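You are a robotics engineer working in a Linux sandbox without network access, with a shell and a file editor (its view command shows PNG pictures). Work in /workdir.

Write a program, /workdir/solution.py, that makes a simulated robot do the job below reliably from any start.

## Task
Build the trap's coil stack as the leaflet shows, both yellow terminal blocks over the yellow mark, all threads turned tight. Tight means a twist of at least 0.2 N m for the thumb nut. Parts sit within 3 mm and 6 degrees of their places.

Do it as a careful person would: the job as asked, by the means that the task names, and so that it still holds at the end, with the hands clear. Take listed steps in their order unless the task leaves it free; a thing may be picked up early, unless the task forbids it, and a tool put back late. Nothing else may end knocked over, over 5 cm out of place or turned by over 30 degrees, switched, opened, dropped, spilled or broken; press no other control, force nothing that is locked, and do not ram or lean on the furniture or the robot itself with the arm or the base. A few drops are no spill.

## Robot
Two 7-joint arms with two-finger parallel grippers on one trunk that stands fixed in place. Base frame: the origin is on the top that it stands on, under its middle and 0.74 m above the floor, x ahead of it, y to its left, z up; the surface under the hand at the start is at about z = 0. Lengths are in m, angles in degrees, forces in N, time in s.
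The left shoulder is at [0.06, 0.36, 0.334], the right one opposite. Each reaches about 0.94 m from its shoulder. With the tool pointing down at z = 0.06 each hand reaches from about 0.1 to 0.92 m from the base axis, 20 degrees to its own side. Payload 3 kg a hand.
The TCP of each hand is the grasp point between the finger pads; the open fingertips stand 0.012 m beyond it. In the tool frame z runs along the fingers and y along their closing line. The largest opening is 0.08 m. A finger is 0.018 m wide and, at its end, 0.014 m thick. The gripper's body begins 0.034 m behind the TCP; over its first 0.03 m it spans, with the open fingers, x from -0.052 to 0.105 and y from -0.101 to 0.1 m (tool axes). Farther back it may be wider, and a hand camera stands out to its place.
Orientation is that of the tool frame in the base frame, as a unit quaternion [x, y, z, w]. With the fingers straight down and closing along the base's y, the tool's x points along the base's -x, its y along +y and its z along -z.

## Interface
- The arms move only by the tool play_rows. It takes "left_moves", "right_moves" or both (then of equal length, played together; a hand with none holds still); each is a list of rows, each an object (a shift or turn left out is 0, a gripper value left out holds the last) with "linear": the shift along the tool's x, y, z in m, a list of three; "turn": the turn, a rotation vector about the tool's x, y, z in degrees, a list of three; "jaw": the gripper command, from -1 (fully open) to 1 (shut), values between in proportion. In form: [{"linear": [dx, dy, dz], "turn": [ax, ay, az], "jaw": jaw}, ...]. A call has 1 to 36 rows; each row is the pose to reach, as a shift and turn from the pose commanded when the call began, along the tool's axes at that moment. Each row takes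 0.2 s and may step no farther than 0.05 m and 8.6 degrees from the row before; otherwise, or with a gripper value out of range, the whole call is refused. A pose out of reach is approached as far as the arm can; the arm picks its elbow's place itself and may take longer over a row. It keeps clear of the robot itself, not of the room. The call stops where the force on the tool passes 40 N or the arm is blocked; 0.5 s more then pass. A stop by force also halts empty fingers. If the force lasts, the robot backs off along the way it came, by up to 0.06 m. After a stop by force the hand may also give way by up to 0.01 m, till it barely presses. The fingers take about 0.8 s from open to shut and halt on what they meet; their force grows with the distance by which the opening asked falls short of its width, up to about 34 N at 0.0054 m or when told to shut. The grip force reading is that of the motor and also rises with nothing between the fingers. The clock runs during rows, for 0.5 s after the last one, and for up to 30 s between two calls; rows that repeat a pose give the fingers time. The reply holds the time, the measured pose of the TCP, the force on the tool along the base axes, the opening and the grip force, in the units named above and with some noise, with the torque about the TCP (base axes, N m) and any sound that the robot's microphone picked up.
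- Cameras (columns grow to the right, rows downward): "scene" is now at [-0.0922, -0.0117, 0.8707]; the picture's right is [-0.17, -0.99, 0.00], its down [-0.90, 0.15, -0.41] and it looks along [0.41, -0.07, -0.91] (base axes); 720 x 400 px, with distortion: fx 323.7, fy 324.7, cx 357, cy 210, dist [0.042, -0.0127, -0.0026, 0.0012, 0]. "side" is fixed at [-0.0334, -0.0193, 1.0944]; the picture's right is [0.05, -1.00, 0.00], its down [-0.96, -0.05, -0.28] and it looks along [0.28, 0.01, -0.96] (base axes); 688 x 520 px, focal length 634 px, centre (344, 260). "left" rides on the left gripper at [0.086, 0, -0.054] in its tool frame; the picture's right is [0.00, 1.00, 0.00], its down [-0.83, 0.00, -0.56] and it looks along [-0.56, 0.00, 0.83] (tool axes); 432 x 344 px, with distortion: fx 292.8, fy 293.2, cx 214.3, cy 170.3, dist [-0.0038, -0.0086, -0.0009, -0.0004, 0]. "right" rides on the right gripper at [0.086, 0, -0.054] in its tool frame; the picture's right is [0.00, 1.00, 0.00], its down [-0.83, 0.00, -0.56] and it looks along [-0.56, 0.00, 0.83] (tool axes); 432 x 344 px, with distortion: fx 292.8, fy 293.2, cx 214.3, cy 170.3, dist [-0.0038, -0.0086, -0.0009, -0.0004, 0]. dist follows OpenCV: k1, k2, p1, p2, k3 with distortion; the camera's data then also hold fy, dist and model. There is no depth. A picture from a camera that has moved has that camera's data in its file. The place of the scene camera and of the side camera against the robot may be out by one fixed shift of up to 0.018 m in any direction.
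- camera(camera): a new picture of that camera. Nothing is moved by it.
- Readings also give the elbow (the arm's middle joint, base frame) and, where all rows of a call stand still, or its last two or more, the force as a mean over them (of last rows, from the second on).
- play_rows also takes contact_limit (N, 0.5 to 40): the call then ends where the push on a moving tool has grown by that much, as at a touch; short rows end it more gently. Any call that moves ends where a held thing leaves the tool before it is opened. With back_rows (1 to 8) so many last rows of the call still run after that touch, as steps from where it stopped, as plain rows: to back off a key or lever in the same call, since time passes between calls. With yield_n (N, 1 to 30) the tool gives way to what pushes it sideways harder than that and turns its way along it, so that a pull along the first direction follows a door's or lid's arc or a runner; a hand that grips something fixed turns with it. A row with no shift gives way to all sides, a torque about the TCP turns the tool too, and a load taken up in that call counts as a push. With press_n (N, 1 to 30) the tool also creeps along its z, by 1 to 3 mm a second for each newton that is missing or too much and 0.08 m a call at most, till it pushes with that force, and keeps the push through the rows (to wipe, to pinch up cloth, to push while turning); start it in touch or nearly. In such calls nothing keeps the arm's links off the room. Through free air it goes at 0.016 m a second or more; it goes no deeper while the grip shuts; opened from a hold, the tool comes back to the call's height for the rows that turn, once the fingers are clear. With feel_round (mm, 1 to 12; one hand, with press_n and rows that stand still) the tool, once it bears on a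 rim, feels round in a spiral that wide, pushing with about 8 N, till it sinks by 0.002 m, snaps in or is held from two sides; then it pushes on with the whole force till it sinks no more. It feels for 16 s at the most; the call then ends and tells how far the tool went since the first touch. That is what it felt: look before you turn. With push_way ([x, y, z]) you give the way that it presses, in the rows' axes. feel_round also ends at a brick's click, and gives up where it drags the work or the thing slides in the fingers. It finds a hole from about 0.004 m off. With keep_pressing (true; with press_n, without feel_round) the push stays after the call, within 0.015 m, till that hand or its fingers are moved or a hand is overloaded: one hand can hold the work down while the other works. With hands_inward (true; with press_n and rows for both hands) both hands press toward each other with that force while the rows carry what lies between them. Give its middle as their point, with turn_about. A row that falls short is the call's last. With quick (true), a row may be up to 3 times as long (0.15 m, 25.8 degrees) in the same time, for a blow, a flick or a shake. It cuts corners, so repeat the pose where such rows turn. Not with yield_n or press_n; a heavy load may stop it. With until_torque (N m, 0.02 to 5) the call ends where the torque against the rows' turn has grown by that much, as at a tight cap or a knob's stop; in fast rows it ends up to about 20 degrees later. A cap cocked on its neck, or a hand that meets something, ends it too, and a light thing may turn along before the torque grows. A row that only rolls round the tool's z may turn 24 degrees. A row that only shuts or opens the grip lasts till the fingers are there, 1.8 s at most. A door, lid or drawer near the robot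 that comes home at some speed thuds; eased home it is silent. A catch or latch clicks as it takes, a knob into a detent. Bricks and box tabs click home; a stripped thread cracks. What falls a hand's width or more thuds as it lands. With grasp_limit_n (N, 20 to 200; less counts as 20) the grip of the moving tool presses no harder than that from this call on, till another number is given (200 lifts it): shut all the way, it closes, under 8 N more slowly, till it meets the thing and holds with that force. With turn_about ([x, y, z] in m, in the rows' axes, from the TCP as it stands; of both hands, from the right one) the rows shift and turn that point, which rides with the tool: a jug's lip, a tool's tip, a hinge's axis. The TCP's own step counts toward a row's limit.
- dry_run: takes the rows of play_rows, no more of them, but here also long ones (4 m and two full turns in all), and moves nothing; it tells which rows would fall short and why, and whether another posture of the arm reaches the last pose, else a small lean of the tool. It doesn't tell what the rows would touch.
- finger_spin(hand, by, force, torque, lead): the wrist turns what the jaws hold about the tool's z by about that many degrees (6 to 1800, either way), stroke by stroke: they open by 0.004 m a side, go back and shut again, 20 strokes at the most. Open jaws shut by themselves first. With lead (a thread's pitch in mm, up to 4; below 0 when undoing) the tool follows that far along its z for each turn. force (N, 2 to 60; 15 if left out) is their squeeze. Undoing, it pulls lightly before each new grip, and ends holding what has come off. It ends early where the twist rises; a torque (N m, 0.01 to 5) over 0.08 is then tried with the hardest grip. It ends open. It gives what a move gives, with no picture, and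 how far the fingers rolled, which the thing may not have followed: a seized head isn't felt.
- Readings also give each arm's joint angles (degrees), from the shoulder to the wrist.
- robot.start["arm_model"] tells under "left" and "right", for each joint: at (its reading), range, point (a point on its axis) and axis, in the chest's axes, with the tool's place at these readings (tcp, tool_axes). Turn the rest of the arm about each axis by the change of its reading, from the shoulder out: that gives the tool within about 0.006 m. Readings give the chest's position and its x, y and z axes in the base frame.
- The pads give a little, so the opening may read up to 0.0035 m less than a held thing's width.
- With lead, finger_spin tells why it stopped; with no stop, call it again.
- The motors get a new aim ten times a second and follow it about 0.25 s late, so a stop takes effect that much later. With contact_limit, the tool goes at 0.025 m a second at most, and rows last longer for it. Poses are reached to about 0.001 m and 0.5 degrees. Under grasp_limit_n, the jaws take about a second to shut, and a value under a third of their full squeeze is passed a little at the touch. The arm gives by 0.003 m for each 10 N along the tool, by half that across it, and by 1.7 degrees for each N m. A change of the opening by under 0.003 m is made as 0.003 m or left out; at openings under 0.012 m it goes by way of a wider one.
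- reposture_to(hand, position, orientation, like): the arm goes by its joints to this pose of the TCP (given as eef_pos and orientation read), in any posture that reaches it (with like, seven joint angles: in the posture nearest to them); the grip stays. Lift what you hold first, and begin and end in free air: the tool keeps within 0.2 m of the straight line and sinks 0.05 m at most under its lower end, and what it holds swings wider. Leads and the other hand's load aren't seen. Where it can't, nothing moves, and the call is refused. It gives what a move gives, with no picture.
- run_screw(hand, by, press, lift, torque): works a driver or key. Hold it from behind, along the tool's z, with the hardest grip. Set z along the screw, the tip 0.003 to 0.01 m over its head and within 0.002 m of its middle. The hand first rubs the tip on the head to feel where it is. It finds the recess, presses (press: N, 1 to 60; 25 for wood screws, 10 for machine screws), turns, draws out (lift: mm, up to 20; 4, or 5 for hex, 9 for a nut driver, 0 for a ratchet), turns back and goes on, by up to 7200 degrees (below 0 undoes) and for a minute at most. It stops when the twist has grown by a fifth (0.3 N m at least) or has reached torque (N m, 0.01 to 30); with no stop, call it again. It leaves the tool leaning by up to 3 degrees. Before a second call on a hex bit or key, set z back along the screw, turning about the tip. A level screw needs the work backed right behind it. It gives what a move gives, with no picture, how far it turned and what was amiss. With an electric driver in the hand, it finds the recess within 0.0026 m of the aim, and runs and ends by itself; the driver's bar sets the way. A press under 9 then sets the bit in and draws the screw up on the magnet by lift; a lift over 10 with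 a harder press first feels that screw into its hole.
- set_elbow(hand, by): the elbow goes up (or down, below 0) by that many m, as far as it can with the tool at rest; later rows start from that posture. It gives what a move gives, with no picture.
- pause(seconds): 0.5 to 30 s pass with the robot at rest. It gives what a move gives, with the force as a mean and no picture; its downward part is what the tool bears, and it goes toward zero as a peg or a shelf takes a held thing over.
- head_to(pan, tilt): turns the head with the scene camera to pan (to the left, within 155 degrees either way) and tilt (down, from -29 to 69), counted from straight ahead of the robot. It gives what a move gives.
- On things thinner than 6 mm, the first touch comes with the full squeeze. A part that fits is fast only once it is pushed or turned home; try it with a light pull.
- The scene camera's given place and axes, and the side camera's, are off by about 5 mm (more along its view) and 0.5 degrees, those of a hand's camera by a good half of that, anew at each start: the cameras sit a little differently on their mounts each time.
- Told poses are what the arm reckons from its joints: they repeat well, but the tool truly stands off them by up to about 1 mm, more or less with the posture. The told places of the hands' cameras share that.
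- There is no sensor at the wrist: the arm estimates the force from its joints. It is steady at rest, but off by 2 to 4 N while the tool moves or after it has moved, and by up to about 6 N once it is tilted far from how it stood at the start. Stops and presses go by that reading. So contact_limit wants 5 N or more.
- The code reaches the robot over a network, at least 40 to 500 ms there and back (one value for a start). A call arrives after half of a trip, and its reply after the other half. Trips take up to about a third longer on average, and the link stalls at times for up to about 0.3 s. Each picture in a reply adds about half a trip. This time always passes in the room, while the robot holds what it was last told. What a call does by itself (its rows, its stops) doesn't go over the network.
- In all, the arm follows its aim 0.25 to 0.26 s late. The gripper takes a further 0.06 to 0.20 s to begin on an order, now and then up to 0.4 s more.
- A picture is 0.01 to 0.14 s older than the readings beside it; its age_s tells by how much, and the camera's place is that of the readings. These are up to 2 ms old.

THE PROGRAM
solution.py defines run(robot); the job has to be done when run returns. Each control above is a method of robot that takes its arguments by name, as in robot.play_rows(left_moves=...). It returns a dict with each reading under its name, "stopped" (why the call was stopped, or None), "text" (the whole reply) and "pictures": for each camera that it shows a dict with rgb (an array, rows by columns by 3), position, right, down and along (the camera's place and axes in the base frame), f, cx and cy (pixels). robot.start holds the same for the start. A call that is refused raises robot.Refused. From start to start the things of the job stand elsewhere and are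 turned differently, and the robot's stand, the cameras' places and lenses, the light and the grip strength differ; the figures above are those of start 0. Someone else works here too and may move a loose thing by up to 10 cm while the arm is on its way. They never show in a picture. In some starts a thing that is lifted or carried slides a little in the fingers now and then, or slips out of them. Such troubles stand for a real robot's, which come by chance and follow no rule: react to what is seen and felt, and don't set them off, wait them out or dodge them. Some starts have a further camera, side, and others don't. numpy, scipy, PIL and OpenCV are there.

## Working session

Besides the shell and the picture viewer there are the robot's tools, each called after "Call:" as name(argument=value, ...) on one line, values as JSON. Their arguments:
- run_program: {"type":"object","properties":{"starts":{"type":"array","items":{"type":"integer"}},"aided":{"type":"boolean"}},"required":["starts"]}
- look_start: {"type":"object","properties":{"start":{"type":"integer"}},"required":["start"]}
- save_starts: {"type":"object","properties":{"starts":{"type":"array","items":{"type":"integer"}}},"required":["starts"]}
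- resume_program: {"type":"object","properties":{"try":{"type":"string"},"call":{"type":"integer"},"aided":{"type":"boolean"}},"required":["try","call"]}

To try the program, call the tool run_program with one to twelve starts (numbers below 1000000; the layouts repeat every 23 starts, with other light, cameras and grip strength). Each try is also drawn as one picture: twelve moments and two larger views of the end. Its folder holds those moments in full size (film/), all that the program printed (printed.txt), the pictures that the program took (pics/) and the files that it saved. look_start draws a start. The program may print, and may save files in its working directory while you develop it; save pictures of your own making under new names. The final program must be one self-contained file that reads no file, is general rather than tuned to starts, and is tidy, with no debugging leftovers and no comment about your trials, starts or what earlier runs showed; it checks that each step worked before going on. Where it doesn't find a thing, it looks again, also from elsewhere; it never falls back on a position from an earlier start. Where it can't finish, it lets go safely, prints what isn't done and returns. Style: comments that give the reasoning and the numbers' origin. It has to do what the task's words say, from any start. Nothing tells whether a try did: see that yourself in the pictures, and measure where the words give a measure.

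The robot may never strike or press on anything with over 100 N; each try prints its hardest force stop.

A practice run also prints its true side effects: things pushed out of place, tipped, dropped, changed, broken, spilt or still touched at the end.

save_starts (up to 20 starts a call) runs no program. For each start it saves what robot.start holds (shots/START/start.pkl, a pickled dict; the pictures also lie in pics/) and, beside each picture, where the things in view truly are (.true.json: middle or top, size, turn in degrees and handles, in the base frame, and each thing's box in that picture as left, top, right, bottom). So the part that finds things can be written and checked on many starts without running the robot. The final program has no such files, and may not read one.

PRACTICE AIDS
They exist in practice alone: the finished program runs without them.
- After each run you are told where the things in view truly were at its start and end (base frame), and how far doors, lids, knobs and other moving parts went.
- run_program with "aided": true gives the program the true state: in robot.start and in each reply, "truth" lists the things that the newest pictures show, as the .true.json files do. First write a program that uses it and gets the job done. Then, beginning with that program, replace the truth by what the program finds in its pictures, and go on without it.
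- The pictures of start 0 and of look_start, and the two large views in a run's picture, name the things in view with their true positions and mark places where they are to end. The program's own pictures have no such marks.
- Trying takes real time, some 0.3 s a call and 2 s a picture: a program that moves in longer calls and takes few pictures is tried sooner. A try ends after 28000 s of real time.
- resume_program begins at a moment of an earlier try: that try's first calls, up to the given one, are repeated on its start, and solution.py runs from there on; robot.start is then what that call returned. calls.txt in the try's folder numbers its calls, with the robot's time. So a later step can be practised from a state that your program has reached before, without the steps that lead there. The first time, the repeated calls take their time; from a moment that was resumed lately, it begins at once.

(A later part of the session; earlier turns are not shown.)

```bash
cd /workdir; ls; wc -l src/*; ls runs | tail -20; cat build.sh; cat dev/wrap.py; cat dev/drops.py
```

```text
build.sh
dev
pics
runs
shots
solution.py
src
src_019
src_021
start0
  107 src/00_head.py
  200 src/10_parts.py
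  365 src/20_vision.py
  279 src/30_kin.py
  123 src/40_arm.py
  252 src/50_bench.py
  466 src/60_job.py
 1792 total
022_start12
022_start13
022_start2
022_start3
022_start5
022_start6
022_start8
022_start9
023_start0
023_start1
023_start10
023_start11
023_start13
023_start16
023_start17
023_start18
023_start19
023_start3
023_start4
023_start7
#!/bin/sh
# ./build.sh [extra dev files]  |  ./build.sh final
cd /workdir
if [ "$1" = final ]; then cat src/*.py > solution.py; else cat src/*.py dev/wrap.py "$@" > solution.py; fi
python -m py_compile solution.py && rm -rf __pycache__; wc -l solution.py


# ================================================================ development wrapper
import pickle as _pk, time as _tm, traceback as _tb
np.set_printoptions(precision=2, suppress=True, linewidth=200)
_LOG = open("log.txt", "w"); _S = dict(job=None, n=0, t0=_tm.time(), t=0.0)
def log(*a): print(f"[{_S['t']:6.1f}|{_tm.time()-_S['t0']:6.0f}]", *a, file=_LOG, flush=True)
def six(a, b): return (offset(a, b) * [1e3, 1e3, 1e3, 57.3, 57.3, 57.3]).round(2)
def state(job):
    return dict(dropped=job.dropped and job.dropped.name, base=job.base, leaflet=job.leaflet, head_error=job.head_error, active=job.active and job.active.name,
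                loose=[(t.kind.name, t.pose, t.merit) for t in job.loose], built=[(t.kind.name, t.pose) for t in job.built],
                arms={a.name: dict(mount=a.mount, base=a.base, aim=a.aim, opening=a.opening, held=a.held and (a.held.kind.name, a.held.pose)) for a in job.arms})
def _short(s): return s.replace('the force on the tool changed by as much as was asked', 'TOUCH').split('; the commanded')[0].replace('stopped in ', '').replace(' (left hand)', '').replace(' (right hand)', '')[:140]
class Proxy:
    def __init__(s, r): s._r = r; s.start = r.start; s.Refused = r.Refused
    def __getattr__(s, name):
        def call(**kw):
            try: r = getattr(s._r, name)(**kw)
            except s.Refused as e: log("REFUSED", name, e, *([np.round(_S['job'].arms[0].readings[kw['hand']+'_joint angles']), '->', np.round(kw['like'])] if 'like' in kw else [])); raise
            _S['t'] = r.get('time_s', _S['t']); _S['n'] += 1
            if name == 'dry_run':
                _S['n'] -= 1
                if 'fall short' in r['text']: log('DRY', r['text'][:170])
            elif name == 'camera':
                pic = _S['pic'] = r['pictures'][kw['camera']]
                _pk.dump(dict(pic=pic, reply={**{k: v for k, v in _S['job'].arms[0].readings.items() if k != 'pictures'}, **{k: v for k, v in r.items() if k != 'pictures'}}, state=state(_S['job'])), open(f"v{_S['n']:03d}.pkl", 'wb'))
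                log(f"#{_S['n']} camera", kw['camera'])
            else:
                h = kw.get('hand') or ('left' if 'left_moves' in kw else 'right')
                opts = {k: v for k, v in kw.items() if k not in ('hand', 'position', 'orientation', 'like', 'left_moves', 'right_moves')}
                dq = f"dq={np.abs(np.array(r[h+'_joint angles'])-kw['like']).max():.1f} q={np.round(kw['like'])}" if 'like' in kw else ''
                log(f"#{_S['n']} {name[:6]} {h[0]} {opts or ''} p={np.round(np.array(r[h+'_eef_pos'])*1e3,1)} F={r[h+'_contact_force']} gap={r[h+'_finger_gap']*1e3:.1f}/{r[h+'_finger_force']} {dq} {r.get('fingers rolled','')} {_short(r['stopped'] or '')}", *[l for l in r['text'].split('\n') if 'sound' in l or 'heard' in l or 'felt' in l])
            return r
        return call
def _spy(owner, name, show):
    f = getattr(owner, name)
    def g(*a, **k):
        t = _tm.time(); r = f(*a, **k); s = show(r, *a, **k)
        if s is not None: log(f"  {name} ({_tm.time()-t:.1f}s)", s)
        return r
    setattr(owner, name, g)
_refine = refine
def refine(view, solids, pose, spread, leeway, axes=None):
    import sys; r = _refine(view, solids, pose, spread, leeway, axes); who = sys._getframe(1).f_code.co_name
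    if who not in ('candidates','perched','check_grip','<genexpr>','<listcomp>'):
        ax = pose if axes is None else axes
        log(f"  refine {who}", six(ax, r[0] @ inv(pose) @ ax), f"share {r[1]:.2f}")
    return r
_spy(Bench, 'note', lambda r, *a: '; '.join(f"{t.kind.name.split()[0 if 'coil' in t.kind.name or 'clamp' in t.kind.name else -1]}{f'(s{slant(t.pose):.0f} z{t.lowest()*1e3:.0f})' if slant(t.pose) > 1 or abs(t.lowest()) > .001 else ''} {t.middle()[0,3]*1e3:.1f},{t.middle()[1,3]*1e3:.1f},{heading(t.footing()):.0f} m{t.merit:.2f}" for t in r))
_spy(Bench, 'calibrate', lambda r, s, arm: f"{arm.name} mount {six(np.eye(4), arm.mount)} base {arm.base[:2,3]*1e3} {heading(arm.base):.2f}")
_spy(Job, 'choose_pick', lambda r, *a, **k: r and f"{r.arm.name} {r.thing.kind.name} at {r.thing.pose[:2,3]*1e3} tilt {r.tilt} {'SPARE' if r.grip is r.thing.kind.spare else ''} cost {r.cost:.2f}")
import sys as _sys
_spy(Job, 'choose_entry', lambda r, *a: None if _sys._getframe(2).f_code.co_name == 'choose_pick' else r and f"cost {r.cost:.2f} turn {heading(r.place):.0f} drop {r.drop}" or 'NONE')
_spy(Space, 'route', lambda r, *a, **k: 'NONE' if r is None else f"{len(r)} postures" if len(r) > 2 else None)
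_cg = Job.check_grip
def _cg2(self, arm, view):
    old = arm.held.pose.copy(); _cg(self, arm, view); t = arm.pose()
    sh = _refine(View(_S['pic'], arm.mount), arm.held.kind.solids, t @ arm.held.pose, spreads(0,0,0,0,0,0), 0.001, t)[1]
    log("  grip", arm.held.kind.name, six(np.eye(4), arm.held.pose @ inv(old)), f"share~{sh:.2f}")
Job.check_grip = _cg2
_print = print
def print(*a, **k):
    _print(*a, **k)
    if 'file' not in k: log("PRINT", *a)
_init = Bench.__init__
def _init2(self, robot): _init(self, robot); _S['job'] = self
Bench.__init__ = _init2
_run = run
def run(robot):
    try: _run(Proxy(robot))
    except Exception: print(_tb.format_exc())
    print(f"end t={_S['t']:.0f} real={_tm.time()-_S['t0']:.0f}")


# ---- practice only: lets parts fall near the base, to try the recovery
_put = Job.put
_D = dict(rng=None, done=set())
def _put2(self, arm, entry):
    if _D['rng'] is None:
        _D['rng'] = np.random.default_rng(int(abs(self.base[0, 3] * 1e7)) % 100000)
    rng, kind, step = _D['rng'], arm.held.kind, len(self.built)
    if step not in _D['done']:
        _D['done'].add(step)
        if rng.random() < (0.6 if kind.count == 1 else 0.2):
            self.travel(arm, entry.joints)
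            for _ in range(20):
                a, d = rng.uniform(0, 6.283), rng.uniform(0.06, 0.085) if kind.small else rng.uniform(0.105, 0.135)
                goal = shift(d * math.cos(a), d * math.sin(a), rng.uniform(0, 0.02)) @ arm.aim
                if self.allows(arm, [goal]): break
            arm.slide(goal)
            held, arm.held = arm.held, None
            arm.set_jaws(kind.grip.opening); arm.lost_at = arm.pose()
            print(f"FORCED DROP of {kind.name} step {step} at base", (apply(inv(self.base), (arm.pose() @ held.pose)[:3, 3]) * 1e3).round())
            raise Trouble("forced slip")
    return _put(self, arm, entry)
Job.put = _put2
Job.tighten_real = Job.tighten
```

```bash
cd /workdir; cat src/00_head.py src/10_parts.py
```

```text
"""Builds the trap's coil stack on its four rods."""
import collections
import copy
import functools
import itertools
import math

import cv2
import numpy as np
from scipy.optimize import least_squares
from scipy.spatial.transform import Rotation

MM = 0.001


class Trouble(Exception):
    """A step did not work; the text says what was seen or felt."""


class Refusal(Trouble):
    """The robot would not take a call, and nothing has moved."""


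# ---------------------------------------------------------------- poses (4 x 4 matrices)

inv = np.linalg.inv


def frame(axes, origin=(0, 0, 0)):
    pose = np.eye(4)
    pose[:3, :3], pose[:3, 3] = axes, origin
    return pose


def spin(axis, radians):
    """Rotation matrices about x, y or z, for one angle or an array of them."""
    k = "xyz".index(axis)
    i, j = (k + 1) % 3, (k + 2) % 3
    out = np.zeros(np.shape(radians) + (3, 3))
    out[..., i, i] = out[..., j, j] = np.cos(radians)
    out[..., j, i] = np.sin(radians)
    out[..., i, j] = -out[..., j, i]
    out[..., k, k] = 1
    return out


def shift(x=0.0, y=0.0, z=0.0):
    return frame(np.eye(3), (x, y, z))


def turn(axis, degrees):
    return frame(spin(axis, math.radians(degrees)))


def level(x, y, z, yaw):
    return shift(x, y, z) @ turn("z", yaw)


def nudge(six):
    """The pose for a shift (m) and a rotation vector (radians)."""
    return frame(cv2.Rodrigues(np.array(six[3:], float))[0], six[:3])


def offset(start, end):
    """The inverse of nudge: from start to end, in start's axes."""
    step = inv(start) @ end
    return np.r_[step[:3, 3], Rotation.from_matrix(step[:3, :3]).as_rotvec()]


def size_of(way):
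    """An offset as one length, with its turn counted at 0.1 m from the axis."""
    return np.linalg.norm(way * [1, 1, 1, 0.1, 0.1, 0.1])


def raised(pose, height):
    return shift(z=height) @ pose


def at_height(pose, height):
    return raised(pose, height - pose[2, 3])


def apply(pose, points):
    return points @ pose[:3, :3].T + pose[:3, 3]


def heading(pose):
    return math.degrees(math.atan2(pose[1, 0] - pose[0, 1], pose[0, 0] + pose[1, 1]))


def slant(pose):
    """Degrees between a pose's z axis and the upright."""
    return math.degrees(math.acos(min(1.0, max(-1.0, pose[2, 2]))))


def apart(a, b):
    """Level distance between two poses."""
    return math.hypot(*(a[:2, 3] - b[:2, 3]))


def wrap(degrees, period=360):
    return (degrees + period / 2) % period - period / 2


# Fingers down, closing along y, the hand's camera looking along x.
DOWN = turn("y", 180)


# ---------------------------------------------------------------- the parts
# Sizes are in mm and were measured from close pictures of the parts. Each part's frame lies in
# the middle of its underside, with x along its length; terminal blocks and the mark are at -y.

class Solid:
    """An upright box (size: length and width) or cylinder (size: radius), with holes in it."""

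    def __init__(self, x, y, size, low, high, holes=()):
        self.edged = True
        self.round = np.isscalar(size)
        self.middle = np.array([x, y, (low + high) / 2]) * MM
        self.half = np.array([*([size, size] if self.round else np.divide(size, 2)), (high - low) / 2]) * MM
        self.holes = holes

    def edges(self, eye, spacing):
        """Points along the edges that an eye may see, and the edges' directions there."""
        def line(a, b):
            length = np.linalg.norm(b - a)
            share = np.linspace(0, 1, 3 + int(length / spacing))[1:-1, None]
            return self.middle + a + share * (b - a), np.tile((b - a) / length, (len(share), 1))

        up = np.array([0, 0, self.half[2]])
        if self.round:
            radius = self.half[0]
            angle = np.linspace(0, 2 * np.pi, 10 + int(6 * radius / spacing), endpoint=False)
            ring = spin("z", angle)
            pieces = [(self.middle + ring[:, :, 0] * radius + end, ring[:, :, 1]) for end in (up, -up)]
            dx, dy = (eye - self.middle)[:2]
            grazing = math.acos(radius / max(math.hypot(dx, dy), radius))
            posts = spin("z", math.atan2(dy, dx) + np.array([grazing, -grazing]))[:, :, 0] * radius
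        else:
            posts = np.array([(1, 1, 0), (-1, 1, 0), (-1, -1, 0), (1, -1, 0)]) * self.half
            pieces = [line(posts[k - 1] + end, posts[k] + end) for k in range(4) for end in (up, -up)]
        return pieces + [line(post - up, post + up) for post in posts]

    def crossing(self, points, ways):
        """How far along each ray it enters and leaves this solid."""
        points = points - self.middle
        ways = np.where(np.abs(ways) < 1e-9, 1e-9, ways)
        enter = (-np.sign(ways) * self.half - points) / ways
        leave = (np.sign(ways) * self.half - points) / ways
        if self.round:
            a, b = (ways[:, :2] ** 2).sum(1), (points * ways)[:, :2].sum(1)
            root = np.sqrt(np.maximum(b * b - a * ((points[:, :2] ** 2).sum(1) - self.half[0] ** 2), 0))
            enter[:, :2], leave[:, :2] = ((-b - root) / a)[:, None], ((-b + root) / a)[:, None]
        return enter.max(1), leave.min(1)

    def hides(self, points, eye):
        ways = eye - points
        ways /= np.linalg.norm(ways, axis=1)[:, None]
        enter, leave = self.crossing(points, ways)
        enter = np.maximum(enter, 0)
        hidden = leave - enter > 0.3 * MM
        for hole in self.holes:
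            first, last = hole.crossing(points, ways)
            hidden &= (first > enter + 0.1 * MM) | (last < leave - 0.1 * MM)
        return hidden

    def screen(self, place):
        """A copy at a place that only hides things, 1 mm larger since parts have that much play."""
        other = copy.copy(self)
        other.middle, other.half, other.holes, other.edged = apply(place, self.middle), self.half + MM, (), False
        return other

    def corners(self):
        return self.middle + np.array(list(itertools.product((-1, 1), repeat=3))) * self.half


def outline(solids, eye, spacing):
    """The points on the edges of these solids that the eye does see, and their directions."""
    pieces = [piece for solid in solids if solid.edged
              for each in (solid, *solid.holes) for piece in each.edges(eye, spacing)]
    points, ways = (np.vstack(part) for part in zip(*pieces))
    seen = ~np.any([solid.hides(points, eye) for solid in solids], axis=0)
    return points[seen], ways[seen]


RODS = [(47, 36), (-47, 36), (-47, -36), (47, -36)]
BASE_TOP, ROD_TOP = 14, 108


def tube(x, y, outer, inner, low, high):
    return Solid(x, y, outer, low, high, [Solid(x, y, inner, low, high)])


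def plate(hole, middle_hole):
    holes = [Solid(x, y, hole, 0, 5) for x, y in RODS] + [Solid(0, 0, middle_hole, 0, 5)]
    return Solid(0, 0, (118, 96), 0, 5, holes)


class Grip:
    """A way to take a part: the hand's turns against it, the width that the jaws read on it, the
    place on it to which the fingertips go, and the most that the hand may lean."""

    def __init__(self, turns, width, tips, lean=90):
        self.turns, self.width, self.tips, self.lean = turns, width * MM, np.array(tips) * MM, lean
        self.opening = min(self.width + 15 * MM, 0.08)


class Kind:
    """One kind of part.

    solids: its shape; the first of them gives the outline by which it is searched for.
    tint: its colour against the mat round it, as (log R/G, log B/G, log G), and the spread of that.
    period: the turn (degrees) after which it looks the same; 0 for a round part.
    grip: how it is taken to be put on.
    spare: a grip across that one, to move it from close beside the stack (a round part: when lying).
    yellow: where its terminal block or mark is."""

    def __init__(self, name, solids, tint, spread, period, grip=None, spare=None, count=1, yellow=None):
        self.name, self.solids, self.period, self.count, self.yellow = name, solids, period, count, yellow
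        self.tint, self.spread, self.grip, self.spare = np.array(tint), np.array(spread), grip, spare
        self.corners = np.vstack([solid.corners() for solid in solids])
        self.half = np.abs(self.corners).max(0) * [1, 1, 0.5]
        self.radius = math.hypot(*self.half[:2]) if period else self.half[0]
        self.small = self.radius < 0.05
        first = solids[0]
        # The ways in which it may rest: the pose, the outline's half sizes and the outline's height.
        self.rests = [(np.eye(4), first.half[:1 if first.round else 2], first.middle[2] + first.half[2])]


ANY_TURN = range(0, 360, 15)
# The base plate's rim is bevelled, so its outline lies 2 mm under its top; the rods' tips taper.
BASE = Kind("base", [Solid(0, 0, (180, 150), 0, BASE_TOP - 2), Solid(0, -59, (34, 12), BASE_TOP, BASE_TOP + 0.1),
                     *(Solid(x, y, 2.9, BASE_TOP, ROD_TOP - 3.5) for x, y in RODS)],
            (0.15, 0.35, 0.3), (0.15, 0.45, 0.9), 360, yellow=(0, -59, BASE_TOP))
COIL = [plate(4.1, 21), tube(0, 0, 37.5, 21, 5, 20), tube(0, 0, 36.2, 21, 20, 22), tube(0, 0, 25.5, 21, 22, 22.1),
        Solid(0, -43.3, (26, 8.4), 5, 16.5), *(tube(x, y, 6.9, 4.1, 5, 22) for x, y in RODS)]
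# A coil is taken across its winding, between the bosses and clear of the terminal block; or by the winding's wall.
COIL_GRIPS = Grip((90, 270, 78, 102, 258, 282), 74, (0, 0, 6.5)), Grip((0, 180), 17, (0, 28.5, 8), 15)
RED = Kind("red coil", COIL, (1.2, 0.05, -0.8), (0.45, 0.5, 0.7), 360, *COIL_GRIPS, yellow=(0, -44, 16))
BLUE = Kind("blue coil", COIL, (-0.18, 0.72, -0.45), (0.22, 0.3, 0.6), 360, *COIL_GRIPS, yellow=(0, -44, 16))
CRADLE = Kind("cell cradle", [plate(3.5, 7.8), Solid(0, 0, (79.4, 31.5), 5, 16, [Solid(0, 0, (72, 24.5), 5, 16)])],
              (0.37, -0.1, 0.1), (0.12, 0.17, 0.5), 180,
              Grip((0, 180), 31, (0, 0, 6.5)), Grip((90, 270), 3.5, (37.9, 0, 9), 15))
CLAMP = Kind("clamp plate", [plate(3.7, 16), tube(0, 0, 20.3, 16, 5, 19.5)],
             (0.22, 0.15, -0.75), (0.16, 0.32, 0.45), 180, Grip(ANY_TURN, 40, (0, 0, 6.5)))
# The cell is 70 mm long with its chamfered caps. It is held above the 11 mm that go into the pocket.
CELL = Kind("glass cell", [Solid(0, 0, (58, 22), 0, 22), *(Solid(x, 0, (5.2, 20.4), 0, 22) for x in (-31.6, 31.6))],
            (0.13, 0.3, 0.3), (0.1, 0.25, 0.55), 180, Grip((0, 180), 21.5, (0, 0, 12.5)), Grip((90, 270), 69, (0, 0, 8)))
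# A sleeve is held by its top, since the rod comes through it toward the palm.
SLEEVE = Kind("spacer sleeve", [tube(0, 0, 8, 3.9, 0, 27.6)], (0.2, 0.15, 0.25), (0.1, 0.15, 0.55), 0,
              Grip(ANY_TURN, 15, (0, 0, 18.5)), Grip((90, 270), 27, (0, 0, 5.5)), count=4)
SLEEVE.rests.append((shift(-0.014, 0, 0.008) @ turn("y", 90), np.array([0.014, 0.008]), 0.008))
NUT = Kind("thumb nut", [tube(0, 0, 12.5, 3.1, 5, 15), tube(0, 0, 7.7, 3.1, 0, 5)], (0.42, -0.5, 0.1), (0.18, 0.3, 0.7),
           0, Grip(ANY_TURN, 25, (0, 0, 4)), Grip((90, 270), 14, (0, 0, 6)), count=4)
NUT.rests += [(shift(-0.01, 0, 0.0125) @ turn("y", 90), np.array([0.005, 0.0125]), 0.0125),
              (shift(z=0.015) @ turn("y", 180), np.array([0.0125]), 0.01)]
KINDS = [RED, BLUE, CRADLE, CLAMP, CELL, NUT, SLEEVE]  # the large ones first

# The leaflet's steps 2 to 8: each part and its place on the base.
STEPS = ([(RED, shift(z=0.014)), (CRADLE, shift(z=0.036)), (CELL, shift(z=0.041))]
         + [(SLEEVE, shift(x * MM, y * MM, 0.041)) for x, y in RODS]
         + [(BLUE, shift(z=0.069)), (CLAMP, shift(z=0.091))]
         + [(NUT, shift(x * MM, y * MM, 0.096)) for x, y in RODS[::2] + RODS[1::2]])  # crosswise

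FLOORS = (0.014, 0.041, 0.074, 0.096)  # the top faces of the base and of the upper three plates

# The leaflet itself: a board that leans back by 30 degrees from its lower edge.
LEAFLET = [Solid(0, 151.5, (420, 303), -1, 0)]
LEAFLET_LEAN = turn("x", 60)

# The base is fixed to the bench, and so tells where the room is: the wall, the duct along it, and
# the ruler and the tape measure at its foot, all with a margin.
WALL = [Solid(0, 915, (4000, 1000), 0, 2000), Solid(0, 885, (4000, 1000), 270, 2000)]
TOOLS = [Solid(-450, 345, (340, 70), 0, 5), Solid(535, 350, 55, 0, 75)]


class Thing:
    """A part and where it is. Of a sighting, share tells how many edges fit and merit how sure it is."""

    def __init__(self, kind, pose, share=0.0, merit=0.0):
        self.kind, self.pose, self.share, self.merit = kind, pose, share, merit

    def middle(self):
        return self.pose @ shift(z=self.kind.half[2])

    def holds(self, other):
        """Whether the other's middle lies within this part's outline."""
        return (np.abs(offset(self.middle(), other.middle())[:2]) < self.kind.half[:2] + 2 * MM).all()

    def upright(self):
        return slant(self.pose) < 45

    def lying(self):
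        return 45 <= slant(self.pose) < 135

    def lowest(self):
        """The height of its lowest point."""
        up = np.abs(self.pose[2, :3])
        return min(apply(self.pose, solid.middle)[2] - solid.half[2] * up[2]
                   - (solid.half[0] * math.hypot(*up[:2]) if solid.round else solid.half[:2] @ up[:2])
                   for solid in self.kind.solids)

    def footing(self):
        """The level pose under its middle, with x along its length."""
        along = self.pose[:, 2 if self.lying() else 0]
        return level(*self.middle()[:2, 3], self.lowest(), math.degrees(math.atan2(along[1], along[0])))
```

```bash
cd /workdir; cat src/60_job.py
```

```text
# ---------------------------------------------------------------- building

LIFT = 0.07  # the hand looks at a part from this far off its grip, and lifts it that far
HOVER = ROD_TOP * MM + 0.02  # the height of a part's underside for the last look at the rods
# The hand stands upright if it can; leaning, it gets at parts beside the robot's own columns.
# At either end of this range it would meet the table: with its camera, or with its back.
TILTS = (0, 15, -15, -27, 30, 45, 55)
# How near to its seat a part has to come before it is let go; for a plate 10 mm. Sight gives its
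# height in the fingers to 3 mm, and what is well on the rods slides down by itself.
FAR_ENOUGH = {CELL: 0.0045, NUT: 0.0095, SLEEVE: 0.036}

Pick = collections.namedtuple("Pick", "cost arm thing grip tilt grasp held joints")
Entry = collections.namedtuple("Entry", "cost joints place drop")


def over(grasp, share=1.0):
    """Where the hand comes from and lifts to: midway between straight up and back along the fingers."""
    way = np.array([0, 0, 1]) - grasp[:3, 2]
    return shift(*way / np.linalg.norm(way) * LIFT * share) @ grasp


def grasps(thing, grip, tilt):
    """The ways to take a part with a hand that leans by tilt: a cost, the tool's pose, and the part in it."""
    kind, lean, low = thing.kind, math.radians(abs(tilt)), 2.5 * MM
    if grip is kind.spare:
        usable = abs(tilt) <= grip.lean and (thing.upright() if kind.period else thing.lying())
        underside = thing.footing() if kind.small else thing.pose  # taken by its ends, a small part comes level
        part = Thing(kind, underside) if kind.period else thing
        ways = [(0, part, underside @ turn("z", end) @ shift(*grip.tips) @ turn("z", hand_turn))
                for end in range(0, 360, kind.period or 360) for hand_turn in grip.turns if usable]
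    elif thing.upright():
        # Hard by a column, a small part can only be had with the fingertips, which stop short of it.
        depths = [(0, grip.tips[2])] + ([(4 * MM, low), (8 * MM, low)] if tilt == max(TILTS) and kind.small else [])
        ways = [(short / 0.005, thing, thing.pose @ turn("z", hand_turn) @ shift(short, 0, tips))
                for hand_turn in grip.turns for short, tips in depths]
    elif tilt < 45:  # a toppled part is righted by taking it with one lean and setting it down with the other
        ways = []
    elif thing.lying():  # by the end that is to come up, which for a sleeve is either
        ends = [Thing(kind, thing.middle() @ turn("x", end) @ shift(z=-kind.half[2])) for end in (0, 180)]
        ways = [(0, end, end.footing() @ shift(0.006, 0, low)) for end in ends[:1 if kind is NUT else 2]]
    else:
        ways = [(0, thing, thing.footing() @ turn("z", hand_turn) @ shift(z=low)) for hand_turn in grip.turns]
    # The pads are 17 mm long and 18 mm wide, with their middle 3.5 mm beyond the TCP.
    tool = shift(z=0.0085 * math.cos(lean) + 0.009 * math.sin(lean)) @ DOWN @ turn("y", tilt) @ shift(z=-0.0035)
    return [(cost, tips @ tool, Thing(kind, inv(tips @ tool) @ part.pose)) for cost, part, tips in ways]


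def spinnable(nut):
    """A nut has to sit on the hand's axis to be spun."""
    return slant(DOWN @ nut.pose) < 4 and math.hypot(*nut.pose[:2, 3]) < 2.5 * MM


def pocket_filled(view, place):
    """The empty pocket's walls have the cell's outline, but the cell is bluer than the cradle beside it.

    In log B/R the difference is about 0.45, whatever the light, and none with the pocket empty."""
    def blueness(ys, z):
        points = np.array(list(itertools.product(range(-24, 25, 6), ys, [z]))) * MM
        red, blue, _ = sample(view.colour, view.project(apply(place, points))).T
        return np.median(blue - red)

    return blueness((-5, 0, 5), 22) - blueness((-32, 32), 0) > 0.2


class Job(Bench):
    """Takes the parts and puts them in their places."""

    def choose_pick(self, things, grip, place=None, tilts=TILTS):
        """The best way to take one of these parts; if a place is given, with the way on to there."""
        best = None
        for tilt in tilts:
            if best and best.cost < 2.5 + abs(tilt) / 15:  # good enough that more lean cannot pay
                break
            picks = []
            for arm, thing in itertools.product(self.arms, things):
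                space = self.space(arm, grip.opening, without=thing)
                for cost, grasp, held in grasps(thing, grip, tilt):
                    found = space.reach(over(grasp), grasp, arm.joints())
                    if found:
                        cost += found[0] + abs(tilt) / 15 + 0.5 * (arm is not self.active) - thing.merit
                        picks.append(Pick(cost, arm, thing, grip, tilt, grasp, held, found[1]))
            entries = {}
            for pick in sorted(picks, key=lambda each: each.cost):
                if place is not None:
                    # A round part sits alike in all of an arm's grips, so one entry tells for all.
                    key = id(pick) if pick.held.kind.period else (pick.arm, *pick.held.pose[:3, 3].round(3))
                    if key not in entries:
                        entries[key] = self.choose_entry(pick.arm, pick.held, place)
                    if entries[key] is None:
                        continue
                    pick = pick._replace(cost=pick.cost + entries[key].cost / 2)
                if best is None or pick.cost < best.cost:
                    best = pick
        return best

    def choose_entry(self, arm, held, place):
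        """The best way to bring a held part down to its place, or None.

        A sleeve is let go a little early, before the rod's tip meets the palm."""
        kind = held.kind
        if kind is NUT and not spinnable(held):
            return None
        space = self.space(arm, kind.grip.opening, held)
        for drop in (0.006, 0.01, 0.016, 0.024, 0.034) if kind is SLEEVE else (0.0,):
            entries = []
            for angle in range(0, 360, kind.period or 15):
                seat = arm.base @ place @ turn("z", angle) @ inv(held.pose)
                found = space.reach(raised(seat, HOVER - place[2, 3]), raised(seat, drop), arm.joints())
                if found:
                    entries.append(Entry(*found, place @ turn("z", angle), drop))
            if entries:
                return min(entries, key=lambda entry: entry.cost)
        return None

    def approach(self, pick):
        """Goes over the part, looks again since it may have been moved, and comes down round it.

        Gives the part as it will sit in the tool."""
        arm, kind = pick.arm, pick.thing.kind
        if abs(arm.opening - pick.grip.opening) > 2 * MM:
            arm.set_jaws(pick.grip.opening)
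        self.travel(arm, pick.joints)
        options = sorted(((size_of(offset(pick.grasp, grasp)), thing, grasp, held)
                          for thing in self.note(arm.view()) if thing.kind is kind
                          for _, grasp, held in grasps(thing, pick.grip, pick.tilt)), key=lambda each: each[0])
        options = [each[1:] for each in options if each[0] < 0.03]
        arm.barred.append(over(pick.grasp))  # not to be tried again if it fails from here
        if not options:
            self.loose = [each for each in self.loose if each is not pick.thing]
            raise Trouble(f"the {kind.name} is not where it was")
        for thing, grasp, held in options:
            way = [over(grasp, 0.5), grasp]
            if self.allows(arm, way, without=thing) and arm.would_reach(way):
                break
        else:
            raise Trouble(f"the {kind.name} needs another grip")
        arm.slide(way[0])
        if arm.feel(grasp) and arm.feel(grasp) and size_of(offset(grasp, arm.aim)) > 2.5 * MM:
            raise Trouble(f"the fingers met something over the {kind.name}")
        arm.barred.pop()
        self.loose = [each for each in self.loose if each is not thing]
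        return held

    def take(self, pick):
        arm, kind = pick.arm, pick.thing.kind
        held = self.approach(pick)
        arm.set_jaws(0, grasp_limit_n=20 if kind is CELL else 200)  # glass gets the gentlest grip
        # The pads give, and round parts sink into their grooves.
        if abs(arm.read("finger_gap") - pick.grip.width) > 2.5 * MM or arm.read("finger_force") < 8:
            raise Trouble(f"the jaws shut to {arm.read('finger_gap') / MM:.0f} mm, which is not a {kind.name}")
        arm.held, arm.grip, self.dropped = held, pick.grip, None
        self.loose = [each for each in self.loose if not self.same(each, held)]
        if arm.slide(over(arm.aim)):
            raise Trouble(f"the {kind.name} caught on something")

    def allows(self, arm, poses, opening=None, without=None):
        """Whether the arm can go straight from pose to pose."""
        path = arm.joints()[None]
        for pose in poses:
            path = np.vstack([path, arm.linkage.follow(path[-1], pose)])
        return self.space(arm, opening, without=without).allows(path)

    def check_grip(self, arm, view):
        """Measures how the part sits in the fingers. It can slide and turn only between the pads.

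        It may have slid farther than a fit reaches, so the fit may start from several places. A round
        part is tried only along its axis: from this near, too many other poses look nearly right."""
        tool, held, kind = arm.pose(), arm.held, arm.held.kind
        grooved = not kind.period and slant(DOWN @ held.pose) < 5  # the pads' grooves centre it
        spread = spreads(0.15, 0.3, 2, 0.3, 0.3, 0) if grooved else spreads(2, 0.3, 1, 0.3, 1.5, 0.7)
        pose, share = refine(view, kind.solids, tool @ held.pose, spread, 2.5 * MM, tool)
        if share < 0.7:
            slips = [np.eye(4)] + [slip for way in (-1, 1) if kind.period for slip in (
                *(shift(way * x * MM) for x in (4, 9)), *(turn("y", way * pitch) for pitch in (4, 9, 15, 22)),
                turn("z", way * 5))]
            starts = [tool @ slip @ held.pose @ shift(z=z * MM) for slip in slips for z in (3, 0, -4, -8)]
            rough, _ = best_fit(view, kind, starts, spread, [2.5 * MM], tool)
            other = refine(view, kind.solids, rough, spread, 2.5 * MM, tool)
            if other[1] > share + 0.1:
                pose, share = other
        if share < 0.45:
            raise Trouble(f"the {kind.name} cannot be made out in the fingers")
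        held.pose = inv(tool) @ pose
        view.cover(apply(pose, kind.corners))

    def check_base(self, arm, view):
        """The base's pose as seen from here, since the arm's own error changes with its posture."""
        pose, share = refine(view, BASE.solids + self.screens(), arm.base, spreads(1.5, 1.5, 0.5, 0, 0, 0.3), 3.5 * MM)
        return pose if share > 0.5 else arm.base

    def put(self, arm, entry):
        """Brings the held part over the rods, aims it by sight and lowers it by feel."""
        kind = arm.held.kind
        self.travel(arm, entry.joints)
        rise = HOVER - entry.place[2, 3]
        for _ in range(3):
            view = arm.view()
            self.check_grip(arm, view)
            seat = self.check_base(arm, view) @ entry.place @ inv(arm.held.pose)
            way = [raised(seat, rise - 0.015), raised(seat, entry.drop)]
            if not self.allows(arm, way, kind.grip.opening) or kind is NUT and not spinnable(arm.held):
                raise Trouble(f"the {kind.name} cannot go on as it is held")
            if self.lower(arm, seat, entry):
                return self.let_go(arm, kind, seat, rise)
            print(f"The {kind.name} did not go on; aiming anew.")
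            arm.slide(at_height(arm.aim, seat[2, 3] + rise))
        raise Trouble(f"the {kind.name} does not go on")

    def let_go(self, arm, kind, seat, rise):
        """Leaves a part on the stack, a nut only once it is tight, and takes the hand up."""
        arm.held, self.dropped, self.last_seen = None, kind, seat[:3, 3]  # until it is seen in its place
        if kind is NUT:
            self.tighten(arm, seat)
        arm.set_jaws(kind.grip.opening)
        arm.slide(at_height(arm.aim, seat[2, 3] + rise))

    def lower(self, arm, seat, entry):
        """Lowers the held part over the rods' tips, or into the pocket, and on to its seat.

        Gives whether it got far enough down to be let go."""
        kind = arm.held.kind
        end = 0.006 if kind is NUT else entry.drop  # a nut's thread takes 6 mm over its seat

        def height():
            return arm.pose()[2, 3] - seat[2, 3]

        def down_to(mark, newtons):  # a stop leaves the hand where the rods have drawn it
            return arm.feel(at_height(arm.aim, seat[2, 3] + mark), newtons)

        if kind is CELL:
            started = self.tuck(arm, seat)
        else:
            tips = ROD_TOP * MM - entry.place[2, 3]
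            arm.slide(raised(seat, tips + 0.005))
            # The rods' tips taper over 3.5 mm; a part that stops on them twice is not over its holes.
            on_tips = max(tips - 0.004, FAR_ENOUGH[NUT])
            started = not all(down_to(tips - 0.007, 7) and height() > on_tips for _ in range(2)) or arm.feel_for_hole()
        for _ in range(5 if started else 0):  # rubbing can stop it on the way
            before = height()
            if not down_to(end - 1 * MM, 7 if kind in (CELL, NUT) else 12) or height() > before - 0.3 * MM:
                break
        # A nut that resists a pull has caught its thread, wherever it seems to be.
        return height() < FAR_ENOUGH.get(kind, 0.01) or kind is NUT and bool(arm.feel(raised(arm.aim, 6 * MM), 20))

    def tuck(self, arm, seat):
        """Starts the cell into its pocket, which is only 2 mm longer than it. Gives whether it went in.

        One end goes in first, well short of its wall, and is drawn up to that wall. The other
        end is then sure to clear its own wall."""
        cell, held = seat @ arm.held.pose, arm.held.pose
        far = -np.sign(held[0, 0])  # the end away from the camera, so that the camera rises
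        corner = shift(far * 0.035)

        def tool(along, aside, height, lean):
            return cell @ shift(far * along, aside, height) @ corner @ turn("y", far * lean) @ inv(held @ corner)

        for aside in (0, 1.2 * MM, -1.2 * MM):  # the pocket's play to either side
            arm.slide(tool(-3 * MM, aside, 0.015, 6))
            dipped = tool(-3 * MM, aside, 0.006, 6)
            if not arm.feel(dipped) or arm.aim[2, 3] < dipped[2, 3] + 2 * MM:
                arm.slide(tool(4 * MM, aside, 0.006, 6), 0.001, contact_limit=6)
                along = far * (inv(cell @ corner) @ arm.pose() @ held @ corner)[0, 3]
                arm.feel(tool(along - 0.5 * MM, aside, 0.005, 0))
                return True
        return False

    def tighten(self, arm, seat):
        """Spins a nut down its M6 thread (1 mm a turn) until it takes half again the 0.2 N m asked for."""
        for _ in range(8):
            stopped = arm.call("finger_spin", hand=arm.name, by=1800, force=15, torque=0.3, lead=1.0)["stopped"]
            arm.aim = arm.pose()
            if "torque" in (stopped or ""):
                return
            # The hand sinks a little faster than the nut, so it is set back before it meets the plate.
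            arm.set_jaws(NUT.grip.opening)
            arm.slide(at_height(arm.aim, seat[2, 3] + 3 * MM))
        raise Trouble("a nut did not come tight")

    def sits(self, arm, view, part):
        """Whether the picture shows most of the part, and that in its place."""
        place = self.check_base(arm, view) @ part.pose
        pose, share = refine(view, part.kind.solids, place, spreads(0.7, 0.7, 2, 0.5, 0.5, 0.5), 3 * MM)
        error = offset(place, pose)
        return (share > 0.6 and view.shows(apply(place, part.kind.corners)).mean() > 0.4
                and np.linalg.norm(error[:3]) < 3 * MM and np.linalg.norm(error[3:]) < math.radians(4)
                and (part.kind is not CELL or pocket_filled(view, place)))

    def verify(self, arm, part):
        """Checks by sight that a part is in its place, from up to three sides."""
        if self.sits(arm, arm.view(), part):
            return True
        for choice in (1, 2):
            look = self.look_at(apply(self.base, part.pose[:3, 3]), 0.19, choice)
            if look and self.sits(*look, part):
                return True
        return False

    def free_spot(self, arm, place, shunned):
        """Where to set the held part down, as upright as the hand can and fit to be taken afresh.

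        Gives the arm's posture over the spot, the tool's pose on it, and the part as it will lie."""
        held, kind = arm.held, arm.held.kind
        tilt = min(range(min(TILTS), max(TILTS) + 1),
                   key=lambda each: slant(DOWN @ turn("y", each) @ held.pose) + abs(each) / 10)
        part = Thing(kind, DOWN @ turn("y", tilt) @ held.pose)
        tool = shift(*-part.footing()[:3, 3]) @ DOWN @ turn("y", tilt)  # with the part on the origin
        space = self.space(arm, arm.grip.opening, held)
        spots = np.array(list(itertools.product(np.arange(0.24, 0.62, 0.04), np.arange(-0.52, 0.53, 0.04), [0.01])))
        room = distances(spots, space.blocks + space.own + space.other + shunned) - kind.radius
        # Best is a roomy spot close by, which the head has seen bare, and where the arm is not cramped.
        around = spin("z", np.arange(12) * np.pi / 6)[:, :, 0] * (kind.radius + 0.01)
        bare = sample(self.overview.open * (1 - self.overview.strange), self.overview.project(spots[:, None] + around))
        cramp = np.maximum(0.42 - np.hypot(*(spots - arm.linkage.shoulder)[:, :2].T), 0)
        cost = np.linalg.norm(spots - arm.aim[:3, 3], axis=1) - 6 * np.minimum(room, 0.07) - bare.mean(1) + 3 * cramp
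        usable = (room > 0.02) & (apply(inv(self.leaflet), spots)[:, 1] < 0) & self.on_mat(spots)
        for x, y, _ in spots[usable][cost[usable].argsort()]:
            seats = [level(x, y, 0, yaw) @ tool for yaw in range(0, 360, 30)]
            options = [(*found, seat) for seat in seats if (found := space.reach(over(seat), seat, arm.joints()))]
            for _, joints, seat in sorted(options, key=lambda each: each[0])[:1 if part.upright() else 6]:
                thing = Thing(kind, seat @ held.pose)
                if thing.upright():  # it settles flat
                    thing.pose = at_height(thing.footing(), 0)
                if place is None or (self.choose_pick([thing], kind.grip, place, [0]) if thing.upright()
                                     else self.choose_pick([thing], kind.grip)):
                    return joints, seat, thing
        raise Trouble(f"there is no room to set the {kind.name} down")

    def set_down(self, arm, place):
        """Puts the held part on the table.

        An early touch may be something that has not been seen, so another spot is tried. If the
        touch comes just as early there, the part has only slid in the fingers."""
        shunned, touches = [], []
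        for _ in range(3):
            joints, seat, thing = self.free_spot(arm, place, shunned)
            self.travel(arm, joints)
            arm.slide(raised(seat, 0.035))
            for _ in range(3):  # the force's own error can stop it short
                if not arm.feel(raised(seat, -2 * MM)) or arm.aim[2, 3] < seat[2, 3] + 3 * MM:
                    break
            early = arm.aim[2, 3] - seat[2, 3]
            if early < 5 * MM or any(abs(early - touch) < 3 * MM for touch in touches):
                arm.held = None
                arm.set_jaws(arm.grip.opening)
                self.loose.append(thing)
                arm.slide(over(seat))
                return
            arm.slide(over(seat))
            shunned.append(block(thing.pose, (0, 0, 0.03), thing.kind.radius))
            touches.append(early)
        raise Trouble(f"the {thing.kind.name} meets something wherever it is set down")

    def rise(self, arm):
        """Goes straight up off the rods, or out from among the parts the way it came."""
        if arm.shut and not arm.held:
            arm.set_jaws(np.clip(arm.read("finger_gap") + 0.015, 0.03, 0.08))
        if apart(arm.aim, self.base) < 0.17:
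            goal = at_height(arm.aim, HOVER + 0.03)
        else:
            goal = over(arm.aim, (0.085 - arm.aim[2, 3]) / LIFT)
        if goal[2, 3] > arm.aim[2, 3] + 8 * MM:
            arm.slide(goal)

    def attempt(self, kind, place):
        """One go at a step. Gives whether the part is then in its place."""
        things = [thing for thing in self.loose if thing.kind is kind]
        if self.left(kind) > 1:  # what has come to lie on the base or the stack is in the way of its fellows
            things = [thing for thing in things if thing.lowest() > 3 * MM] or things
        threaded = [thing for thing in things if kind is NUT and apart(thing.pose, self.base @ place) < 6 * MM]
        # What cannot be taken so that it goes straight on is first moved to free table.
        pick = (self.choose_pick(threaded, kind.grip, tilts=[0]) or self.choose_pick(things, kind.grip, place)
                or self.choose_pick(things, kind.grip) or kind.spare and self.choose_pick(things, kind.spare))
        if pick is None:
            # What is in the way may be only an old or false sighting, so all that is forgotten.
            self.loose = [each for each in self.loose if apart(each.pose, things[0].pose) > 0.1]
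            self.last_seen = things[0].pose[:3, 3]
            for arm in self.arms:
                arm.barred.clear()
            raise Trouble(f"neither arm can reach the {kind.name}")
        arm, self.last_seen = pick.arm, pick.thing.pose[:3, 3]
        if pick.thing in threaded:
            self.let_go(arm, kind, arm.base @ place @ inv(self.approach(pick).pose), HOVER - place[2, 3])
        else:
            self.take(pick)
            entry = self.choose_entry(arm, arm.held, place) if pick.grip is kind.grip else None
            if entry is None:
                self.set_down(arm, place)
                return False
            self.put(arm, entry)
        if not self.verify(arm, Thing(kind, place)):
            raise Trouble(f"the {kind.name} does not show in its place")
        return True

    def recover(self, kind, place):
        """Frees the hand after some trouble. Gives whether the part has ended in its place after all."""
        arm = self.active
        if arm is None:
            return False
        if arm.lost_at is not None:
            self.dropped, self.last_seen, arm.lost_at = kind, arm.lost_at[:3, 3], None
        self.rise(arm)
        if arm.held:
            self.set_down(arm, place)
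        elif self.dropped and self.last_seen is not None:
            there = apart(shift(*self.last_seen), self.base @ place) < 0.05
            if there and kind is not NUT and self.verify(arm, Thing(kind, place)):
                return True
            self.look_for_parts(self.last_seen, 0.27)
        return False

    def get_ready(self):
        for _ in range(3):
            try:
                return self.survey()
            except Trouble as trouble:
                print(f"Looking again: {trouble}.")
        raise Trouble("the bench could not be surveyed")

    def do_step(self, kind, place):
        self.last_seen, troubled, troubles = None, False, 0
        for arm in self.arms:
            arm.barred.clear()
        for _ in range(30):
            try:
                if not troubled and not self.search_for(kind, self.last_seen):
                    break
                if self.recover(kind, place) if troubled else self.attempt(kind, place):
                    self.built.append(Thing(kind, place))
                    self.dropped = None
                    return
                troubled = False
            except Trouble as trouble:
                print(f"Trying again: {trouble}.")
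                troubled, troubles = True, troubles + 1
                if troubles >= 3:  # it may not be lying flat on the table as it seems to
                    self.dropped = kind
        else:
            raise Trouble(f"the {kind.name} could not be put on")
        raise Trouble(f"the {kind.name} could not be found")

    def stand_down(self):
        """Leaves nothing in the hands, and takes them out of the way."""
        for _ in range(3):
            try:
                if self.active and self.leaflet is not None:
                    self.rise(self.active)
                    if self.active.held:
                        self.set_down(self.active, None)
                return self.park()
            except Trouble as trouble:
                print(f"While standing down: {trouble}.")


def run(robot):
    job = Job(robot)
    try:
        job.get_ready()
        for kind, place in STEPS:
            job.do_step(kind, place)
    except Trouble as trouble:
        print(f"Giving up: {trouble}.")
    job.stand_down()
    missing = [kind.name for kind, _ in STEPS[len(job.built):]]
    print(f"Not put on: {', '.join(missing)}." if missing else "The stack is built and its four nuts are tight.")
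```

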